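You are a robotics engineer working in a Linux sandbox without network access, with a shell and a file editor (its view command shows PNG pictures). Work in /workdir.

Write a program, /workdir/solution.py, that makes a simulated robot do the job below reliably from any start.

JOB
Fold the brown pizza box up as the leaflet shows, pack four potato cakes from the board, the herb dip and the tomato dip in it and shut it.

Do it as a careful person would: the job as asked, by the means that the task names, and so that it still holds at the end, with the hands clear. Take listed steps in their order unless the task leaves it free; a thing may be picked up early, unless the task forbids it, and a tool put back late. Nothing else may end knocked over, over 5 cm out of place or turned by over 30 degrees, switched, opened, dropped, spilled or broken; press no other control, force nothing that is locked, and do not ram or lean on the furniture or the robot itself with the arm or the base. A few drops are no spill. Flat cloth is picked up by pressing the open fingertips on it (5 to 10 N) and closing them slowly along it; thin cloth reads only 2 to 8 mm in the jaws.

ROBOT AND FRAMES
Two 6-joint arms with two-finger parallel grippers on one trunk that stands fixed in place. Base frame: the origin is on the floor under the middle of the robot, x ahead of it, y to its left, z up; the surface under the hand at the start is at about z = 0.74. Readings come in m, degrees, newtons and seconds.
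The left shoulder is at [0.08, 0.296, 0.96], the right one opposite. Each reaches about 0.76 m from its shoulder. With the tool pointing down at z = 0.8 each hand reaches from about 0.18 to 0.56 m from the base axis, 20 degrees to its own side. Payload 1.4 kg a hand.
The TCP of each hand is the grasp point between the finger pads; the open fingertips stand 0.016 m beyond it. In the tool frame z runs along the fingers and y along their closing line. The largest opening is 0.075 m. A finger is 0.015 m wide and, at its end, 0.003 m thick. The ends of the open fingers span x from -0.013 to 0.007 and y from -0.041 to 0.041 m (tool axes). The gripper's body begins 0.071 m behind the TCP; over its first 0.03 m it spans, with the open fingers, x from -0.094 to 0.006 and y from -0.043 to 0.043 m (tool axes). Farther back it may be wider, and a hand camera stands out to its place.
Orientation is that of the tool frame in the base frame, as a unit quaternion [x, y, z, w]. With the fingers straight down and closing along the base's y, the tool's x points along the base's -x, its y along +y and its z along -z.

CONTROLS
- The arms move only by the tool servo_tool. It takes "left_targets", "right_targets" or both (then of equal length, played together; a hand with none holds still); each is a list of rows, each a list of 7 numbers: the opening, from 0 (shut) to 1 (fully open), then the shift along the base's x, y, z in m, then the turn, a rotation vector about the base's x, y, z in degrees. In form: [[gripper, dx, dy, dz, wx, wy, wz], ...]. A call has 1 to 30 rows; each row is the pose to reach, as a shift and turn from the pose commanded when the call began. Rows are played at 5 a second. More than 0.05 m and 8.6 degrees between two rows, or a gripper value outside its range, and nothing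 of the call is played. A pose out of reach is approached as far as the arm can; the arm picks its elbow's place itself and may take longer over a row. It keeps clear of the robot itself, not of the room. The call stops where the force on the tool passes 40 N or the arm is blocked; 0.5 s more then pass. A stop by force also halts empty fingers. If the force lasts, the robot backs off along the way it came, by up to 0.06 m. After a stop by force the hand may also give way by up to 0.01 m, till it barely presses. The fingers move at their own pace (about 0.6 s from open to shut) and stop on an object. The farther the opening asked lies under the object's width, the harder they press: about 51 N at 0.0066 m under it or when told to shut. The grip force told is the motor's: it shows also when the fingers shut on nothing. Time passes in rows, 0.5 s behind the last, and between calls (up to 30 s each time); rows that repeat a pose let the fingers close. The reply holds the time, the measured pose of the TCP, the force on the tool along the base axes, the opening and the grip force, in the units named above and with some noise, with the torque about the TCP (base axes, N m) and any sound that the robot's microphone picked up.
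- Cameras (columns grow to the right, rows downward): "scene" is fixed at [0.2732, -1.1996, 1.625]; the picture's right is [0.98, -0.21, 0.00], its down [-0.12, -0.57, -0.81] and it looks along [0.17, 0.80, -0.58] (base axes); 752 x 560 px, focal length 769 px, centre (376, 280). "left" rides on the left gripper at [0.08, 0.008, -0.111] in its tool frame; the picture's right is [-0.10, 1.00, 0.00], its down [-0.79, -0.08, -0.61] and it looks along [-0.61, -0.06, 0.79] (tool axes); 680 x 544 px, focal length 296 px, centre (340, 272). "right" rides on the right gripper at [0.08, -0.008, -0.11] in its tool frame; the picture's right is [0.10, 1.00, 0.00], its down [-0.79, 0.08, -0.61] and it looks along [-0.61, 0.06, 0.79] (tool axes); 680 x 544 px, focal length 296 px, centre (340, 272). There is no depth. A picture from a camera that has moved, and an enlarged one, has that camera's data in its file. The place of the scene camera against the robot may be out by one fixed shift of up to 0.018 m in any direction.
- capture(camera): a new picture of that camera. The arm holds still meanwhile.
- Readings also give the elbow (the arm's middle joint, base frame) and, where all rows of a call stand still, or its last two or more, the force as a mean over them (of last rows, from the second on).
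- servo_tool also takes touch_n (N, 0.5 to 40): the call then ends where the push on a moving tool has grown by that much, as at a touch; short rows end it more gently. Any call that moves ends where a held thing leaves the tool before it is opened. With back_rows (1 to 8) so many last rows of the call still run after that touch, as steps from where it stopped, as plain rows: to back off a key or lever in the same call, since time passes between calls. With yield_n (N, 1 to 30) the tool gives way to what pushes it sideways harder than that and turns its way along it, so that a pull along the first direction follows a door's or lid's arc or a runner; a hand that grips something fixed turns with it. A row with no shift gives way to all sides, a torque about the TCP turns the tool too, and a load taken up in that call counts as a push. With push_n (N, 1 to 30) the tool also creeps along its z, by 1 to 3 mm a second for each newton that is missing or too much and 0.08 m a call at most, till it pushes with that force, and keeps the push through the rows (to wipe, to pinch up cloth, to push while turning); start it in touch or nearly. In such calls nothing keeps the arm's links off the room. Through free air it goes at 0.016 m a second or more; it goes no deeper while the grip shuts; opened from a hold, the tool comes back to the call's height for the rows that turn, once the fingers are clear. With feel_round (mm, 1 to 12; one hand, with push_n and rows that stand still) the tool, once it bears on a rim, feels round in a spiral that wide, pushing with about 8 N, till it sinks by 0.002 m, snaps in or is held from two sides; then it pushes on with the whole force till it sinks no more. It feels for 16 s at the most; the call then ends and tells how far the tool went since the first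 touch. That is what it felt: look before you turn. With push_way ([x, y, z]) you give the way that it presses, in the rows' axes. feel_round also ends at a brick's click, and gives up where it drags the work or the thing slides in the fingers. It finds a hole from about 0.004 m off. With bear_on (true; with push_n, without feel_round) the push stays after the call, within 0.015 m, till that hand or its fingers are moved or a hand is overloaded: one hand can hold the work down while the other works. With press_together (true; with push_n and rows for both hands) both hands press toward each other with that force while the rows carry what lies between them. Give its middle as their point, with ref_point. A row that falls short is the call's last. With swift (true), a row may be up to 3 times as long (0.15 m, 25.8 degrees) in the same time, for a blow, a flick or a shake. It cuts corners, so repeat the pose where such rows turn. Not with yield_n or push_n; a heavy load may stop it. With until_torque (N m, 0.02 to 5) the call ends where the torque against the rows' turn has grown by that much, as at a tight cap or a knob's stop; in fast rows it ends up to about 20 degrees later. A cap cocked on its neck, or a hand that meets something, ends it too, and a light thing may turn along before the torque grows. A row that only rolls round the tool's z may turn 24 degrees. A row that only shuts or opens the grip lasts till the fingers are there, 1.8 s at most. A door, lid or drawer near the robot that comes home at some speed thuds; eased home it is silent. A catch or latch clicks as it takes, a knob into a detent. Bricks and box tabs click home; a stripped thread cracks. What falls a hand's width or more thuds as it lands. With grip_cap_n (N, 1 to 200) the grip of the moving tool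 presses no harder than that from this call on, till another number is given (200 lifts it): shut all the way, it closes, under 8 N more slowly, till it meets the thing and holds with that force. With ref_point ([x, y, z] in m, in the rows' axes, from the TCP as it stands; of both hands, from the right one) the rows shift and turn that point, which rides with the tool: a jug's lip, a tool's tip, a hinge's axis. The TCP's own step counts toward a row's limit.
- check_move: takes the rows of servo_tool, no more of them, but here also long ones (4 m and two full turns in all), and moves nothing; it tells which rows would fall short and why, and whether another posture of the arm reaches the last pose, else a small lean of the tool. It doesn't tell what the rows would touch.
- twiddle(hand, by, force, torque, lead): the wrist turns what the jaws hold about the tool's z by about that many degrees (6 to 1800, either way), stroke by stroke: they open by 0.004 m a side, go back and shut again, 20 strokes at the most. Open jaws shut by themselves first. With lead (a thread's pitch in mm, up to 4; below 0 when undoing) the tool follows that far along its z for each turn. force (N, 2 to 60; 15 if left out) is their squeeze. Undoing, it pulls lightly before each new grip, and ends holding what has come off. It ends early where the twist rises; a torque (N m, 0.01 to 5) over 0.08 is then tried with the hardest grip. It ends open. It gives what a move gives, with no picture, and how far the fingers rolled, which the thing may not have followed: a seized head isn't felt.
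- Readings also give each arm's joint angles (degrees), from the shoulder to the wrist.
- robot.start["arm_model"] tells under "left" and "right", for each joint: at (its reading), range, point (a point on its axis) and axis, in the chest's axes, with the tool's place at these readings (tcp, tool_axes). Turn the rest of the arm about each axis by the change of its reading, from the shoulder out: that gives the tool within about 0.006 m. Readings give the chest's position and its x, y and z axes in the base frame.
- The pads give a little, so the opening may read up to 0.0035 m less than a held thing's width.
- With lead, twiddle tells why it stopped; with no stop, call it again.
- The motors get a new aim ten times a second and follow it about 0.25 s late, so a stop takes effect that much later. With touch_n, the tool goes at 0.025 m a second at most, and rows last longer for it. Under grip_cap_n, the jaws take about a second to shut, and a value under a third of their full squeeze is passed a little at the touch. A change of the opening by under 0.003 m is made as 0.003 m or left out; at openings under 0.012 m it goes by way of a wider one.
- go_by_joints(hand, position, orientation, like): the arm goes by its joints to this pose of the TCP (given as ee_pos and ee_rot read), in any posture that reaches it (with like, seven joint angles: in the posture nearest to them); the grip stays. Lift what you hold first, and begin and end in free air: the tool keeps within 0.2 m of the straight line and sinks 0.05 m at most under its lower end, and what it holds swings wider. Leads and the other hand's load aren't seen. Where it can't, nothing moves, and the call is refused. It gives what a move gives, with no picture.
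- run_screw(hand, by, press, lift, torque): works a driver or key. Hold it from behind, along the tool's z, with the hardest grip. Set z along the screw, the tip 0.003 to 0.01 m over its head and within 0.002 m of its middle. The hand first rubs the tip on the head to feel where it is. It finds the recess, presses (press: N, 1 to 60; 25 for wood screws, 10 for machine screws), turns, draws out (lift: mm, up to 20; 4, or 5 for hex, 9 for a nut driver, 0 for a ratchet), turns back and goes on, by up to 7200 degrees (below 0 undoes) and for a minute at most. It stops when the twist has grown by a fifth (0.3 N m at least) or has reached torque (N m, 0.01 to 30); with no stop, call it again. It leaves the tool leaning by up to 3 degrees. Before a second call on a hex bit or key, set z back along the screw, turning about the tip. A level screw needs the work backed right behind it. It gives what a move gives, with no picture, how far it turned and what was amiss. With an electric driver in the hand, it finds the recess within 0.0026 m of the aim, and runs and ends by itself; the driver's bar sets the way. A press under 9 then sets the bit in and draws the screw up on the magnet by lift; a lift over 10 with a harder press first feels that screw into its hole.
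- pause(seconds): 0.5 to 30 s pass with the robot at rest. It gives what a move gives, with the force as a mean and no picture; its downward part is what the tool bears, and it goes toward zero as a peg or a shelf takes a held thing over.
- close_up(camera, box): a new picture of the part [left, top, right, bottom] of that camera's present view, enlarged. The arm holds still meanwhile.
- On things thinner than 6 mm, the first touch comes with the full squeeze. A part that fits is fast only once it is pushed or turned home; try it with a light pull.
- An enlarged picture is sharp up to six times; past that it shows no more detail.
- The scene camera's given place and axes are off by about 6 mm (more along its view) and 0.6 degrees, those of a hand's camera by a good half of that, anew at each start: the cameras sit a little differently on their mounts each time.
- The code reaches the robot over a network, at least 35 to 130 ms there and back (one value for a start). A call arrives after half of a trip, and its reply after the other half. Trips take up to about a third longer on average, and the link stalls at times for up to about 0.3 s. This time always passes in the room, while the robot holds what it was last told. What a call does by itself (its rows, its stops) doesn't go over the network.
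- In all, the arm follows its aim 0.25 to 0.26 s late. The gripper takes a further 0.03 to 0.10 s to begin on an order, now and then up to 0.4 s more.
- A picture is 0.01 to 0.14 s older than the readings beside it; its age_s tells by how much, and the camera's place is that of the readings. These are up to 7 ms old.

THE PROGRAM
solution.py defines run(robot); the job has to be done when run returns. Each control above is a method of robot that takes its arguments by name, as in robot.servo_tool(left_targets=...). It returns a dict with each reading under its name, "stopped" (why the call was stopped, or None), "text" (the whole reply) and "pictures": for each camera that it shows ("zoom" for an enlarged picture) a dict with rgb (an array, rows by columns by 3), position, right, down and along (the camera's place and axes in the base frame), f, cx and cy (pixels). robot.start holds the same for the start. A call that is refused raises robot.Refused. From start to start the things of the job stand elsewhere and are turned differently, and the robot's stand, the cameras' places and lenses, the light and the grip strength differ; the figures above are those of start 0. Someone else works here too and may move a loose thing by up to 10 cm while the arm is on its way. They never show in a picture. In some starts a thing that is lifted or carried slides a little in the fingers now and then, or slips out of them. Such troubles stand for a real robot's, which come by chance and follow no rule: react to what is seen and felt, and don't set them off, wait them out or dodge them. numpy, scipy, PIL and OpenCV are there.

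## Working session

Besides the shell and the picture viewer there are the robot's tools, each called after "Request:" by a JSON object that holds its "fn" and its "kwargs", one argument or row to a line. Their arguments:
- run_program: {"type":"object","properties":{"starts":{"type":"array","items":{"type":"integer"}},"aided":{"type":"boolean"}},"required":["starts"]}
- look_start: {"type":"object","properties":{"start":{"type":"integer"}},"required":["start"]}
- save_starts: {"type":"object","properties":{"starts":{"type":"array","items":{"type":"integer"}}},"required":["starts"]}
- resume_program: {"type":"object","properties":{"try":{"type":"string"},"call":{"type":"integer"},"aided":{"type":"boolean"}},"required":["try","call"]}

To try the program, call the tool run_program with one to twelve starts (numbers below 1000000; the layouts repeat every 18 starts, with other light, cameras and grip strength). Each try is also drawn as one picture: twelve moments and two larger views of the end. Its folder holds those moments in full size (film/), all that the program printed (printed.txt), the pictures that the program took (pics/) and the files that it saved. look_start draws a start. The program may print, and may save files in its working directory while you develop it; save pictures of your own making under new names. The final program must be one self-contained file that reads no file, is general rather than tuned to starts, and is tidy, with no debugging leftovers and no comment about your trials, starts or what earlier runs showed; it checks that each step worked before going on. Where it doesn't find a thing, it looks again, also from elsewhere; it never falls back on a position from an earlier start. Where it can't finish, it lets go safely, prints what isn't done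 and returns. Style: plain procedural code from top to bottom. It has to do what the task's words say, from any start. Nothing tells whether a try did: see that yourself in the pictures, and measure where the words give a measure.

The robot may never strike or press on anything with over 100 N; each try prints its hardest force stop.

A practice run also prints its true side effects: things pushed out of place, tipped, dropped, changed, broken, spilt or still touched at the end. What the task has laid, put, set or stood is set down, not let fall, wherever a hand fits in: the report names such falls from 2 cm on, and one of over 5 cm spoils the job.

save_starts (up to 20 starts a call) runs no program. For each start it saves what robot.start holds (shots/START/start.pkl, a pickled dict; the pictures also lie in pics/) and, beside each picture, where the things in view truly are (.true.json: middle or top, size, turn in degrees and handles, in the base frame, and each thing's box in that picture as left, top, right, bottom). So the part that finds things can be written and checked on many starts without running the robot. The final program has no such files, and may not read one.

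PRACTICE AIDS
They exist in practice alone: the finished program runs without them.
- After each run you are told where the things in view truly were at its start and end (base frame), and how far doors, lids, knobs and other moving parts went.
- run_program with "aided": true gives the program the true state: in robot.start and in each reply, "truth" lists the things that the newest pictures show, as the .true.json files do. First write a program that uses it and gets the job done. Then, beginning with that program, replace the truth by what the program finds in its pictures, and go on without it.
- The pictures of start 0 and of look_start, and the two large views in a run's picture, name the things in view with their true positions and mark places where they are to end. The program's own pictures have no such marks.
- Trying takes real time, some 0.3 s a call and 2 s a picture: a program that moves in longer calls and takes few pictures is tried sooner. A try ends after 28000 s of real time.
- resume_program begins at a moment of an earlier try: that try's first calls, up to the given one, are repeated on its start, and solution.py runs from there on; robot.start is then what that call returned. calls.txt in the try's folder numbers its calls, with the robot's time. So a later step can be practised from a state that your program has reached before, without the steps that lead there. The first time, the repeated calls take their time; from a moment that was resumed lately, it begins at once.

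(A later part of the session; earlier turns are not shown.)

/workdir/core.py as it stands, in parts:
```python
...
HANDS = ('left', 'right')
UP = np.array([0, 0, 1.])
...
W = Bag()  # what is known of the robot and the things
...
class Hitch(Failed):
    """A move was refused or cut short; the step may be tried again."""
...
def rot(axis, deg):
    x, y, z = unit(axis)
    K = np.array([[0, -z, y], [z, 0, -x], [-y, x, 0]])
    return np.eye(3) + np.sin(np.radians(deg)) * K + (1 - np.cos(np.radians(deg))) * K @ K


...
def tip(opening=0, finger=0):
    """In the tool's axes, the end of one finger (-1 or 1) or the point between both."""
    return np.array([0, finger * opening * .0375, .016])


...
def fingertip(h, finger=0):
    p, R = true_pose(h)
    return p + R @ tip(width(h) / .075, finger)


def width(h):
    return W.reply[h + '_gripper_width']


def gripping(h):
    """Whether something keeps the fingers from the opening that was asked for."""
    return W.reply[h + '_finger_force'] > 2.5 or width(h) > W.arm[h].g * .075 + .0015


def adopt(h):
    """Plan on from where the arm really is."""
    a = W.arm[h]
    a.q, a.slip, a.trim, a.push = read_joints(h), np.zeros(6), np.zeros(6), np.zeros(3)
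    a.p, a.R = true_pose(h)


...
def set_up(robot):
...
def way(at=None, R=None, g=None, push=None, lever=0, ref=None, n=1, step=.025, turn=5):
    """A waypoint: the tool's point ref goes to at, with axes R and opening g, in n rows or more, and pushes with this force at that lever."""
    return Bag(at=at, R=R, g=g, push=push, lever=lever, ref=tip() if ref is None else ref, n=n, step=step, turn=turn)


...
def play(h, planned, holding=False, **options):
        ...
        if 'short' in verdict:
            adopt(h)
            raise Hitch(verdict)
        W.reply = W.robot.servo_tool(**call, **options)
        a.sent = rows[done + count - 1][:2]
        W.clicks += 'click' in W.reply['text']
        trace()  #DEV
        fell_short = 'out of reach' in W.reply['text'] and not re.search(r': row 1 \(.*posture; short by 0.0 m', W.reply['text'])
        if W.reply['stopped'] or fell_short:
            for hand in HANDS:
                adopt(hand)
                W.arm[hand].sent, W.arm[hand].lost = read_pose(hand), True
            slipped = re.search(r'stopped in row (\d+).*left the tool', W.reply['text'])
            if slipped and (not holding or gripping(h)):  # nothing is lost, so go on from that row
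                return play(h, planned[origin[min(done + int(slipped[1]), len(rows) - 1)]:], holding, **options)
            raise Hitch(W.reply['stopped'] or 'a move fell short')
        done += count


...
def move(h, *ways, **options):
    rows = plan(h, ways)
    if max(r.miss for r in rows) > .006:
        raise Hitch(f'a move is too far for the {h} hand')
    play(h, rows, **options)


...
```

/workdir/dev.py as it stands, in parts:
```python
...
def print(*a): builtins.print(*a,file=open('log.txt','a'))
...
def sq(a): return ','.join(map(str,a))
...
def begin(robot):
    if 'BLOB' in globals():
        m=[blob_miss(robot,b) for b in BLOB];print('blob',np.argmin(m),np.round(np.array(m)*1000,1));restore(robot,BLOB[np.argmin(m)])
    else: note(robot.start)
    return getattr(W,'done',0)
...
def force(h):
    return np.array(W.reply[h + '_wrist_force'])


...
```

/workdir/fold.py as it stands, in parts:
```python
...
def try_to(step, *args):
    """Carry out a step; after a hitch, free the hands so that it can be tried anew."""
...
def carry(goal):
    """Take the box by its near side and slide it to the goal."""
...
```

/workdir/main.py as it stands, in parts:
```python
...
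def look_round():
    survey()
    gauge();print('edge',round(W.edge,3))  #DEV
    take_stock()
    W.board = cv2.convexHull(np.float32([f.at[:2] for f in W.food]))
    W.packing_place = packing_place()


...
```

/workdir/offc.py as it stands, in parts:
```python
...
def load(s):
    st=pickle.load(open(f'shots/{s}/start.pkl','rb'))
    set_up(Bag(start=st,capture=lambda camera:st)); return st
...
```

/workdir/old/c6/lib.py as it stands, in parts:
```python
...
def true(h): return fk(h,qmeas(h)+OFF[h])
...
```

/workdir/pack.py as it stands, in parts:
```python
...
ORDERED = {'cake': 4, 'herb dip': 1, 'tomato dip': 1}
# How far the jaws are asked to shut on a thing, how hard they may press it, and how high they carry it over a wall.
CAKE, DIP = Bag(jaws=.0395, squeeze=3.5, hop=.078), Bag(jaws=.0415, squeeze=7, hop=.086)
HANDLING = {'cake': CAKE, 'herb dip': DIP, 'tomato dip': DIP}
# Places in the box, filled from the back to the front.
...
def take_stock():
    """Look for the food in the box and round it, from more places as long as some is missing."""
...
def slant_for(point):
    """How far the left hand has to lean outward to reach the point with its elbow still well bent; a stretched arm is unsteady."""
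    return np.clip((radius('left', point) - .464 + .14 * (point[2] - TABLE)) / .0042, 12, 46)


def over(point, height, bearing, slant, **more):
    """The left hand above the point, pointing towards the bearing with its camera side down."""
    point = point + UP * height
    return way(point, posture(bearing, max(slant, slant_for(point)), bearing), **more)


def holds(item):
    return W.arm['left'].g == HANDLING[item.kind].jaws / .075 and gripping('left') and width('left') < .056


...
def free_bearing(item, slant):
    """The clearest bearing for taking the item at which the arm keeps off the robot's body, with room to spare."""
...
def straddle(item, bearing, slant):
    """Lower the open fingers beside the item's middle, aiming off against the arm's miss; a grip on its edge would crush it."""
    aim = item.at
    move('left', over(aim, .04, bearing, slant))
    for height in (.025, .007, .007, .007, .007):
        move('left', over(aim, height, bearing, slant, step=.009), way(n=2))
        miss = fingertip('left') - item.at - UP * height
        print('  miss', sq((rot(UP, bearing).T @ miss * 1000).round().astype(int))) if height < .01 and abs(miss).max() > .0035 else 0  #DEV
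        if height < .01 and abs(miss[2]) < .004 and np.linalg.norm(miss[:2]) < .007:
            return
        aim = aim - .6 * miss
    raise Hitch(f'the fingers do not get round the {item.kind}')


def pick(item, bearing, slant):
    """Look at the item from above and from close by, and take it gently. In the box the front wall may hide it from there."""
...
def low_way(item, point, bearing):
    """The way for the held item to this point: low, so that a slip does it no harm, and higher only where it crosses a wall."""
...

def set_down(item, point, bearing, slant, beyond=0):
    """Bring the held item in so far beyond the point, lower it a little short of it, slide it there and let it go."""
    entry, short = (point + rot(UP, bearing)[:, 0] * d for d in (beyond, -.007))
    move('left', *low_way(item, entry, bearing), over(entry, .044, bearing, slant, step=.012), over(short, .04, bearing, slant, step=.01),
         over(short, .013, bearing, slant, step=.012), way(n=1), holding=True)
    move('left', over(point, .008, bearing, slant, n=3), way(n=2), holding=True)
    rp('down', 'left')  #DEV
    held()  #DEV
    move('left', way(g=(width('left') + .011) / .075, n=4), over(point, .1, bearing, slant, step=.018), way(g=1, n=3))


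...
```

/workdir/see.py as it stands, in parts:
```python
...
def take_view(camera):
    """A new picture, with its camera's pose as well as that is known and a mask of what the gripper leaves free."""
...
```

```bash
cd /workdir && for s in 117 22 57 83; do echo == $s; grep -E "^(C|S|A)" runs/154_start$s/log.txt | cut -c1-150 | head -24; done; sed -n '105,156p' see.py; grep -n "def let_go" -A28 fold.py; grep -n "def try_to" -A22 fold.py
```

```text
== 117
C 47.5 50.9/0.0 47.1/0.5 f2,z3,t0 47.1/0.7 f1,z3,t0
C 46.5 50.9/0.0 45.2/0.9 f2,z2,t0 45.2/1.3 f2,z2,t1
C 45.5 50.9/0.0 44.5/2.0! f1,z1,t0 44.5/2.0 f1,z2,t0
C 44.5 50.5/0.1 44.3/0.3! f3,z2,t0 44.6/1.8 f3,z1,t1
C 47.5 50.9/0.1 47.1/0.2 f4,z6,t0 47.1/1.1 f4,z6,t0
C 46.5 50.9/0.0 44.8/1.0 f2,z3,t0 44.8/1.2 f2,z4,t1
C 45.5 50.7/0.2 44.5/0.6! f2,z5,t0 44.5/0.9 f2,z6,t0
C 44.5 50.9/0.1 44.3/1.2! f2,z4,t0 44.3/1.8 f2,z4,t0
A 40 (51, 44.5) 50.5/0.1 43.7/4.9!
C 47.5 50.9/0.0 47.1/0.5! f0,z3,t0 47.1/0.7 f0,z3,t0
C 46.5 50.9/0.1 45.6/0.9! f2,z3,t0 45.6/1.5 f2,z3,t0
C 45.5 50.5/0.1 44.6/1.5! f1,z2,t0 44.6/1.8 f1,z2,t0
C 44.5 50.5/0.1 43.3/1.4! f3,z4,t0 43.3/2.1 f2,z4,t0
C 47.5 50.7/0.1 45.8/0.8! f2,z4,t0 46.0/0.9 f2,z4,t0
C 46.5 50.9/0.2 45.2/1.3! f3,z3,t0 45.2/1.6 f2,z3,t0
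C 45.5 50.9/0.1 44.6/2.1! f4,z4,t0 44.8/1.6 f4,z4,t0
C 44.5 50.7/0.0 43.5/2.3! f4,z5,t0 43.3/2.1 f4,z5,t0
S (51, 45.5) 80 stops 36 w [43.9 44.1 45.3 46.  46.4] F [0.  0.  1.  2.4 3. ]
S (51, 44.5) 80 stops 49 w [42.8 43.3 44.3 44.6 45.6] F [0.  0.2 1.5 2.7 4.9]
S (64, 45) 80 stops 19 w [43.9 44.6 45.2 45.4 46.2] F [0.  0.1 1.  2.3 3.1]
== 22
C 47.5 51.4/0.1 47.5/0.5! f-1,z1,t0 47.5/0.6 f-0,z1,t1
C 46.5 50.6/0.1 46.8/0.6! f-0,z-2,t0 46.8/0.7 f-0,z-2,t0
C 45.5 50.9/0.1 44.6/1.9! f0,z1,t0 44.6/1.7 f-0,z2,t1
C 44.5 50.6/0.1 44.9/1.1 f1,z3,t0 44.9/1.4 f1,z2,t0
A 18 (51, 45.5) 51.6/0.1 46.1/3.7
C 47.5 50.9/0.0 47.0/0.2 f0,z1,t0 47.0/0.6 f-0,z1,t1
C 46.5 50.9/0.1 46.3/0.9! f3,z4,t0 46.3/0.9 f3,z4,t1
C 45.5 50.9/0.1 44.9/2.0! f2,z2,t0 45.1/1.4 f1,z2,t0
C 44.5 50.9/0.1 44.2/1.9! f3,z4,t0 43.9/2.1 f2,z4,t1
A 13 (51, 44.5) 50.6/0.2 44.2/3.8!
C 47.5 50.9/0.1 47.0/0.9 f2,z3,t0 47.5/2.1 f2,z2,t0
C 46.5 50.9/0.0 44.6/1.4 f2,z3,t0 47.8/0.1 f0,z-40,t0
C 45.5 50.6/0.1 43.9/1.8! f2,z2,t0 43.9/1.8 f1,z2,t0
C 44.5 50.9/0.1 43.7/2.0! f1,z4,t0 43.7/1.8 f1,z5,t0
A 1 (51, 44.5) 50.6/0.1 43.4/5.6!
C 47.5 50.9/0.1 46.3/1.4! f4,z4,t0 46.3/1.2 f4,z4,t0
C 46.5 50.9/0.1 46.1/1.1! f4,z4,t0 46.1/1.6 f3,z5,t0
C 45.5 50.9/0.4 44.9/1.5! f4,z2,t0 44.9/2.0 f4,z3,t0
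C 44.5 50.9/0.0 44.4/2.0! f3,z4,t0 44.4/1.9 f4,z4,t0
S (51, 45.5) 80 stops 27 w [43.7 43.9 45.4 46.6 46.6] F [0.  0.  0.9 2.2 3.7]
S (51, 44.5) 80 stops 43 w [43.  43.2 44.4 44.9 45.6] F [0.  0.1 1.4 3.1 5.6]
S (64, 45) 80 stops 21 w [43.4 44.6 45.1 45.4 46.1] F [0.  0.2 1.  2.3 2.7]
== 57
C 47.5 gone
C 46.5 gone
C 45.5 gone
C 44.5 gone
A hitch gone
C 47.5 51.0/0.2 48.0/0.3 f-3,z4,t0 48.0/0.1 f-0,z-42,t0
C 46.5 gone
C 45.5 gone
C 44.5 gone
A hitch gone
C 47.5 51.0/0.0 48.6/0.1 f0,z4,t0 47.4/0.1 f3,z-42,t0
C 46.5 51.0/0.0 45.3/0.8! f-0,z3,t0 45.3/1.0 f-1,z4,t0
C 45.5 51.0/0.1 45.0/1.4! f-1,z1,t0 44.7/1.0 f-1,z2,t0
C 44.5 50.7/0.1 42.9/2.7! f-0,z4,t0 42.9/1.9 f-1,z4,t0
C 47.5 51.0/0.0 47.1/1.2! f0,z6,t0 47.1/0.8 f-1,z6,t0
C 46.5 51.0/0.0 45.0/1.5! f0,z3,t0 45.0/1.7 f1,z3,t0
C 45.5 51.0/0.1 45.6/0.6! f-0,z4,t0 45.6/0.9 f-0,z5,t0
C 44.5 50.7/0.4 43.8/1.4! f-0,z4,t0 43.8/1.2 f-1,z4,t0
S (51, 45.5) 40 stops 30 w [43.8 43.8 44.4 44.7 45.3] F [0.5 0.9 1.3 1.9 2.1]
S (51, 44.5) 40 stops 38 w [42.6 42.6 44.1 44.4 45.6] F [0.1 0.8 1.4 2.4 2.6]
S (64, 45) 40 stops 36 w [43.5 43.5 44.1 45.  45. ] F [0.3 0.8 1.3 2.  2.3]
== 83
C 47.5 gone
C 46.5 51.1/0.0 44.8/1.2 f-3,z4,t0 44.8/1.6 f-4,z3,t0
C 45.5 50.8/0.0 44.4/1.2! f2,z2,t0 44.4/1.3 f1,z2,t0
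C 44.5 50.8/0.1 43.7/2.6! f1,z2,t0 43.7/2.1 f0,z2,t0
C 47.5 51.1/0.1 47.3/1.2! f1,z2,t0 47.3/0.6 f1,z2,t2
C 46.5 51.1/0.1 45.8/1.0! f-1,z3,t0 45.8/1.8 f-2,z3,t1
C 45.5 the fingers do not get round the cake
C 44.5 the fingers do not get round the cake
A 13 (51, 44.5) 50.8/0.1 42.7/3.8!
A 23 (64, 45) 64.0/0.0 43.4/3.6!
A 38 (64, 45) 64.0/0.1 43.0/3.6!
A 52 (51, 44.5) 51.1/0.2 42.0/3.8!
C 47.5 51.1/0.1 47.3/0.4 f-3,z-1,t0 47.3/1.2 f-2,z-0,t1
C 46.5 51.1/0.1 45.8/1.3! f2,z2,t0 45.8/1.3 f1,z2,t1
C 45.5 50.8/0.1 44.4/2.4! f3,z4,t0 44.4/2.3 f2,z4,t0
C 44.5 51.1/0.0 44.4/2.3! f2,z1,t0 44.4/2.2 f0,z1,t0
A 7 (51, 44.5) 50.4/0.1 42.3/4.0!
A 26 (64, 45) 64.0/0.1 44.1/3.7!
C 47.5 50.8/0.2 46.2/0.7! f0,z-0,t0 46.2/1.5 f-0,z0,t1
C 46.5 51.1/0.1 45.8/1.4! f1,z0,t0 45.8/1.7 f1,z0,t1
C 45.5 50.8/0.0 44.1/3.1! f3,z3,t0 44.1/2.9 f3,z4,t1
C 44.5 51.1/0.1 44.4/2.5! f2,z4,t0 44.4/1.7 f1,z4,t0
A 10 (51, 44.5) 50.8/0.0 43.0/3.6!
A 43 (51, 44.5) 50.8/0.0 43.7/4.0!


def picture_pose(picture):
    return np.array(picture['position']), Rot.from_matrix(np.column_stack([picture['right'], picture['down'], picture['along']])).as_matrix()


def take_view(camera):
    """A new picture, with its camera's pose as well as that is known and a mask of what the gripper leaves free."""
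    picture = W.robot.capture(camera=camera)['pictures'][camera]
    view = Bag(camera=camera, rgb=picture['rgb'], f=picture['f'], centre=np.array([picture['cx'], picture['cy']]))
    view.p, view.R = picture_pose(picture)
    view.free = np.ones(view.rgb.shape[:2], np.float32)
    if camera in HANDS:
        a = W.arm[camera]
        R = view.R @ a.camera_R.T
        p = view.p - R @ a.camera_p
        view.q = inverse(a.told, p, R, read_joints(camera), slack=10)[0] - .08 * a.slip
        gripper = [PALM] + [(FINGER + [0, width(camera) / 2, 0]) * [1, side, 1] for side in (-1, 1)]
        view.free -= fill(view.free.shape, [project(view, points @ R.T + p) for points in gripper])
        view.p, view.R = camera_pose(view, a.true, a.mount)
    return view


def from_above(view, image, z=TABLE, xs=MAP_X, ys=MAP_Y):
    points = np.stack(np.meshgrid(xs, ys, [z], indexing='ij'), -1)[:, :, 0]
    return sample(image, project(view, points)) * ((points - view.p) @ view.R[:, 2] > .05)


def table_colour(views):
    """Gains that make the table grey: it is the coolest large patch of the work area."""
    colours = np.vstack([np.stack([from_above(v, v.rgb[..., k] * v.free)[MAP_X > .36] for k in range(3)], -1).reshape(-1, 3) for v in views])
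    colours = colours[(colours.min(1) > 70) & (colours.max(1) < 250)]
    warmth = (colours[:, 0] - colours[:, 2]) / colours.sum(1)
    grey = np.median(colours[abs(warmth - np.percentile(warmth, 15)) < .01], 0)
    return (grey.mean() / grey).astype(np.float32)


def develop(view):
    """Add the view's warmth, and its evidence for card: 1 card, -1 something else, 0 unknown."""
    rgb = view.rgb.astype(np.float32)
    rgb[..., 0] = np.maximum(rgb[..., 0], (rgb[..., 0] > 247) * (1.8 * rgb[..., 1] - .8 * rgb[..., 2]))  # red burns out first on bright card
    rgb = cv2.GaussianBlur(rgb, (0, 0), .8) * W.gain[view.camera]
    view.light = rgb.mean(-1)
    view.warmth = (rgb[..., 0] - rgb[..., 2]) / (3 * view.light + 20)
    view.green = (rgb[..., 1] - (rgb[..., 0] + rgb[..., 2]) / 2) / (3 * view.light + 20)
    view.card = np.clip((view.warmth - .1) / .025, -1, 1) * np.clip((view.light - 15) / 30, 0, 1) * view.free
    view.card[view.warmth > .3] = 0
    return view


# ---------------------------------------------------------------- fitting the box to pictures

22:def let_go():
23-    """Open and lift the hands; the left opens wide while the front wall is loose, since that springs after the fingers."""
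24-    for h in HANDS[::-1] * 3:
25-        with suppress(Hitch):
26-            if W.arm[h].p[2] < TABLE + .11:
27-                trim(h, 0)
28-                move(h, way(g=min(1, width(h) / .075 + (.3 if W.latched or h == 'right' else 1)), push=0 * UP, n=4))
29-                rise(h, .12)
30-        make_way()
31-
32-
33-def try_to(step, *args):
34-    """Carry out a step; after a hitch, free the hands so that it can be tried anew."""
35-    try:
36-        step(*args)
37-        return True
38-    except Hitch as hitch:
39-        print(f'Hitch in {step.__name__}: {hitch}')
40-        let_go()
41-        return False
42-
43-
44-def radius(h, point):
45-    return np.linalg.norm((point - W.arm[h].foot)[:2])
46-
47-
48-def drag(start, end, press=8):
49-    """Press the shut fingertips on the card and draw it along."""
50-    h = min(HANDS, key=lambda h: max(radius(h, start), radius(h, end)) + .08 * (h == 'left'))
33:def try_to(step, *args):
34-    """Carry out a step; after a hitch, free the hands so that it can be tried anew."""
35-    try:
36-        step(*args)
37-        return True
38-    except Hitch as hitch:
39-        print(f'Hitch in {step.__name__}: {hitch}')
40-        let_go()
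41-        return False
42-
43-
44-def radius(h, point):
45-    return np.linalg.norm((point - W.arm[h].foot)[:2])
46-
47-
48-def drag(start, end, press=8):
49-    """Press the shut fingertips on the card and draw it along."""
50-    h = min(HANDS, key=lambda h: max(radius(h, start), radius(h, end)) + .08 * (h == 'left'))
51-    park(HANDS[h == 'left'])
52-    R = upright(h, max(start, end, key=lambda p: radius(h, p)))
53-    reach_over(h, start, R, 0)
54-    move(h, way(start + UP * .015, R, 0), way(n=1), way(start + UP * .003, n=2), way(push=-press * UP, n=3))
55-    landed = fingertip(h)
```

```bash
cd /workdir && grep -h "EXTRA" runs/15[0-4]*/log.txt | sed 's/^[0-9]* //' | cut -c1-260 | sed 's/[0-9.]\+/N/g' | sort | uniq -c | sort -rn | head; grep -n "gripping\|holding" core.py fold.py front.py lid.py pack.py; grep -B2 -A2 "47.8/0.1" runs/154_start22/log.txt; python - <<'P'
import glob,json
S=set()
for f in glob.glob('shots/*/pics/*.true.json')+glob.glob('shots/*/*.true.json'):
    d=json.load(open(f)); d=d if isinstance(d,list) else d.get('things',d.get('truth',[]))
    for t in d:
        if 'cake' in t['name'] or 'dip' in t['name']: S.add((t['name'][:6],tuple(t['size'])))
print(S)
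P
```

```text
core.py:135:def gripping(h):
core.py:214:def play(h, planned, holding=False, **options):
core.py:242:            if slipped and (not holding or gripping(h)):  # nothing is lost, so go on from that row
core.py:243:                return play(h, planned[origin[min(done + int(slipped[1]), len(rows) - 1)]:], holding, **options)
pack.py:73:    return W.arm['left'].g == HANDLING[item.kind].jaws / .075 and gripping('left') and width('left') < .056
pack.py:154:         over(short, .013, bearing, slant, step=.012), way(n=1), holding=True)
pack.py:155:    move('left', over(point, .008, bearing, slant, n=3), way(n=2), holding=True)
A 13 (51, 44.5) 50.6/0.2 44.2/3.8!
C 47.5 50.9/0.1 47.0/0.9 f2,z3,t0 47.5/2.1 f2,z2,t0
C 46.5 50.9/0.0 44.6/1.4 f2,z3,t0 47.8/0.1 f0,z-40,t0
C 45.5 50.6/0.1 43.9/1.8! f2,z2,t0 43.9/1.8 f1,z2,t0
C 44.5 50.9/0.1 43.7/2.0! f1,z4,t0 43.7/1.8 f1,z5,t0
{('herb d', (0.046, 0.046, 0.026)), ('tomato', (0.046, 0.046, 0.026)), ('potato', (0.05, 0.05, 0.021))}
```

```bash
cd /workdir && cat runs/1[1-4]*/log.txt | grep -oE "^g[cht][0-9.]+/[0-9.]+" | python -c "
import sys,numpy as np
D={}
for l in sys.stdin:
    D.setdefault('c' if l[1]=='c' else 'd',[]).append([float(x) for x in l[2:].split('/')])
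for k,v in D.items():
    v=np.array(v);print(k,len(v),np.percentile(v,[0,1,5,25,50,95,100],axis=0).T.round(1));print(v[np.argsort(v[:,1])[:14]].tolist())
"; grep -h "left the tool" runs/1[0-4]*/log.txt | cut -c1-230 | tail -8; grep -n "cap" lid.py fold.py front.py | cut -c1-200; cat e0.py; cat lg2.sh
```

```text
c 254 [[37.8 38.2 39.  41.2 42.1 43.7 44.7]
 [ 0.   0.   0.3  2.7  3.2  4.9  6.7]]
[[38.5, 0.0], [38.5, 0.0], [40.3, 0.0], [38.2, 0.0], [38.2, 0.0], [38.2, 0.0], [40.3, 0.0], [38.5, 0.1], [38.5, 0.1], [37.8, 0.1], [38.5, 0.2], [40.3, 0.2], [39.5, 0.2], [40.7, 0.3]]
d 118 [[43.9 44.3 44.4 44.5 44.7 45.  45.2]
 [ 2.   2.7  3.6  5.4  6.3  7.6 13.4]]
[[45.2, 2.0], [44.5, 2.6], [44.5, 3.3], [44.5, 3.4], [44.5, 3.5], [44.6, 3.6], [44.5, 3.6], [44.8, 3.7], [45.1, 3.8], [44.7, 3.8], [44.6, 3.9], [44.9, 4.1], [44.7, 4.4], [44.5, 4.5]]
940 EXTRA ['stopped in row 2 (left hand): the held thing left the tool; the commanded pose is now the measured one']
1687 EXTRA ['stopped in row 14 (left hand): the held thing left the tool; the commanded pose is now the measured one']
1753 EXTRA ['stopped in row 8 (left hand): the held thing left the tool; the commanded pose is now the measured one']
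1795 EXTRA ['stopped in row 9 (left hand): the held thing left the tool; the commanded pose is now the measured one']
1908 EXTRA ['stopped in row 9 (left hand): the held thing left the tool; the commanded pose is now the measured one']
1949 EXTRA ['stopped in row 9 (left hand): the held thing left the tool; the commanded pose is now the measured one']
1018 EXTRA ['stopped in row 2 (left hand): the held thing left the tool; the commanded pose is now the measured one']
422 EXTRA ['stopped in row 12 (right hand): the held thing left the tool; the commanded pose is now the measured one']
lid.py:17:    move(h, way(start.at + UP * .04, start.R, .5), start, way(n=1), way(g=0, n=6), grip_cap_n=30)
lid.py:80:    move('left', fork(-.078, .034, 0, .04), way(n=1), way(g=0, n=5), grip_cap_n=35)
fold.py:79:    move(h, way(start + UP * .04, R, .6), way(start), way(n=1), way(g=0, n=6), grip_cap_n=35)
fold.py:149:         pose(-dip, g=narrowest / .075, push=-press * UP + 3 * s.inward, lever=s.out * opening / 2, n=3), way(n=3), grip_cap_n=12)
fold.py:183:    move(h, start, way(n=4), grip_cap_n=30)
fold.py:215:         way(g=.15, n=3), pose(90, g=0, n=3), way(push=-2 * UP, n=2), grip_cap_n=40)
fold.py:267:    move(h, way(start.at + UP * .04, start.R, .6), start, way(n=2), way(g=.1, n=2), pose(begin, roll, g=0, n=3), way(n=2), grip_cap_n=35)
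front.py:49:    move('left', start, way(n=2), front_pose((.09, .012), 42, push=(-1, .5)), grip_cap_n=40)
front.py:78:    move('left', start, way(n=2), pose(wall, .006), grip_cap_n=40)
front.py:95:        move('left', start, way(n=2), grip_cap_n=40)
front.py:102:    move('left', front_pose((-.003, .021), 0, 0, (0, -3)), way(n=16), grip_cap_n=35)
front.py:131:        move('left', way(g=0, n=8), grip_cap_n=35)
HIDE+=['ear','wall top','inner']
_pk=pack
def pack():
    HIDE.extend(['wall','side','wing','flap'])
    try: _pk()
    finally: del HIDE[-4:]
STEPS['packing']=pack
_pr=press_rim
def press_rim(x):
    t=W.reply['clock']
    _pr(x)
    print('rim%.0fs'%(W.reply['clock']-t))
#!/bin/bash
# lg2.sh run_start : very compact: angle progress + events
python3 - "$@" <<'P'
import sys,re,glob
for d in sorted(glob.glob(f'runs/{sys.argv[1]}*/log.txt')):
    print('==',d.split('/')[1]);out=[]
    for l in open(d):
        l=l.strip()
        m=re.match(r'(\d+) see(\d+) @(\S+) d(\S+) (\d+)/(\d+)(.*)\|(.*)',l)
        if m:
            e=[abs(float(x)) for x in m[4].split(',')];tr=dict(x.split('=') for x in m[8].split() if '=' in x)
            s=''
            for x in m[7].split():
                k,v=x.split('=');t=tr.get({'ns':'rs','fs':'ls','nw':'rlw','f':'lf'}.get(k,'llw' if k=='fw' and 'rlw' in tr and 'fw' not in tr else k))
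                s+=x+(f'({t})' if t and abs(int(t)-int(v))>5 else '')+' '
            if max(e[:2])>4 or e[2]>1.5 or int(m[5])<.72*int(m[6]): s+=f'[{m[2]}:{m[4]} {m[5]}/{m[6]}]'
            out.append(s.strip() or '.')
        elif l.startswith('MARK'): out.append('|'+l.split()[-2]+'\n')
        elif 'EXTRA' in l: out.append('' if 'stopped in row' in l else '{'+l[l.index('[')+2:][:40]+'}')
        elif l.startswith(('cal','FAILED','Not done','The box')): pass
        else: out.append('<'+re.sub(r'stopped in | \(hand on.*|; the comm.*|the force on the tool passed its limit at|the arm was |would fall short.*\(| hand','',l)[:95]+'>')
    print(' '.join(out))
P
```

```bash
cd /workdir && mkdir -p old/c17a && cp core.py see.py look.py fold.py front.py lid.py pack.py main.py dev.py old/c17a/ && python - <<'P'
import re
s=open('core.py').read()
old=s[s.index('def gripping(h):'):s.index('def adopt(h):')]
new='''def gripping(h):
    """Whether the fingers press on something. The reading of a light grip wavers, so a low one is taken again."""
    for _ in range(2):
        if W.reply[h + '_finger_force'] < .5:
            print(f" low{width(h)*1000:.1f}/{W.reply[h + '_finger_force']}")  #DEV
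            W.reply = W.robot.pause(seconds=.5)
    return W.reply[h + '_finger_force'] >= .5


'''
s=s.replace(old,new)
s=s.replace('''        if W.reply['stopped'] or fell_short:
            for hand in HANDS:''','''        if W.reply['stopped'] or fell_short:
            reason = W.reply['stopped'] or 'a move fell short'
            for hand in HANDS:''')
s=s.replace('''            raise Hitch(W.reply['stopped'] or 'a move fell short')''','''            raise Hitch(reason)''')
open('core.py','w').write(s)
s=open('pack.py').read()
s=s.replace('''# How far the jaws are asked to shut on a thing, how hard they may press it, and how high they carry it over a wall.
CAKE, DIP = Bag(jaws=.0395, squeeze=3.5, hop=.078), Bag(jaws=.0415, squeeze=7, hop=.086)''','''# How far the jaws are asked to shut on a thing, how hard they may press it, and how high they carry it over a wall.
# A cake is soft enough for the opening alone to set the squeeze, which is gentler than any cap on the force.
CAKE, DIP = Bag(jaws=.0445, squeeze=200, hop=.078), Bag(jaws=.0415, squeeze=7, hop=.086)''')
s=s.replace('''    for height in (.025, .007, .007, .007, .007):
        move('left', over(aim, height, bearing, slant, step=.009), way(n=2))
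        miss = fingertip('left') - item.at - UP * height
        print('  miss', sq((rot(UP, bearing).T @ miss * 1000).round().astype(int))) if height < .01 and abs(miss).max() > .0035 else 0  #DEV
        if height < .01 and abs(miss[2]) < .004 and np.linalg.norm(miss[:2]) < .007:
            return''','''    for height, within in ((.025, 0), (.007, .004), (.007, .004), (.007, .005), (.007, .007)):
        move('left', over(aim, height, bearing, slant, step=.009), way(n=2))
        miss = fingertip('left') - item.at - UP * height
        print('  miss', sq((rot(UP, bearing).T @ miss * 1000).round().astype(int))) if height < .01 and abs(miss).max() > .0035 else 0  #DEV
        if abs(miss[2]) < within and np.linalg.norm(miss[:2]) < within + .003:
            return''')
s=s.replace('''    move('left', *low_way(item, entry, bearing), over(entry, .044, bearing, slant, step=.012), over(short, .04, bearing, slant, step=.01),
         over(short, .013, bearing, slant, step=.012), way(n=1), holding=True)
    move('left', over(point, .008, bearing, slant, n=3), way(n=2), holding=True)
''','''    carry(item, *low_way(item, entry, bearing), over(entry, .044, bearing, slant, step=.012), over(short, .04, bearing, slant, step=.01))
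    carry(item, over(short, .024, bearing, slant, step=.012))
    move('left', over(short, .013, bearing, slant, step=.012), way(n=1), holding=True)
    move('left', over(point, .008, bearing, slant, n=3), way(n=2), holding=True)
''')
s=s.replace('''def set_down(item,''','''def carry(item, *ways):
    move('left', *ways, holding=True)
    print(f" c{width('left')*1000:.1f}/{W.reply['left_finger_force']}")  #DEV
    if not holds(item):
        raise Hitch(f'the {item.kind} has slipped from the fingers')


def set_down(item,''')
open('pack.py','w').write(s)
P
cat > e28.py <<'P'
def truth_of(item):
    take_view('left')
    I=[x for x in W.last_truth if 'cake' in x['name']]
    if not I: return 'none'
    T=min(I,key=lambda x:np.linalg.norm((GAUGE[0]@x['centre']+GAUGE[1]-item.at)[:2]));P=GAUGE[0]@T['centre']+GAUGE[1]
    return f"d{np.linalg.norm((P-item.at)[:2])*1000:.0f},t{T['tilt']:.0f}"
def cycle(item):
    slant=max(slant_for(item.at),16)
    bearing=free_bearing(item,slant)
    pick(item,bearing,slant)
    side=item.at+rot(UP,bearing)[:,1]*-.1-rot(UP,bearing)[:,0]*.05
    carry(item,over(item.at,.053,bearing,slant,step=.016),over(side,.06,bearing-25,slant,step=.04,turn=8))
    set_down(item,item.at,bearing,slant)
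    print('T',truth_of(item))
def run(robot):
    set_up(robot);begin(robot);look_round()
    E=[]
    for rep in range(6):
        for k in range(4):
            item=sorted([f for f in W.food if f.kind=='cake'],key=lambda f:f.at[0]+.3*f.at[1])[k]
            if not try_to(cycle,item): take_stock()
        for k in range(4):
            move('left',way(g=1,n=3));move('left',way(g=.0445/.075,n=9),grip_cap_n=200)
            e=[W.reply['left_finger_force']]+[W.robot.pause(seconds=.5)['left_finger_force'] for _ in range(2)]
            move('left',way(W.arm['left'].p+W.arm['left'].R@tip()+UP*.01*(-1)**k));E+=e+[W.reply['left_finger_force']]
    print('E',len(E),np.percentile(E,[50,90,99,100]))
P
./mk.sh e28.py
```

```text
(no output)
```

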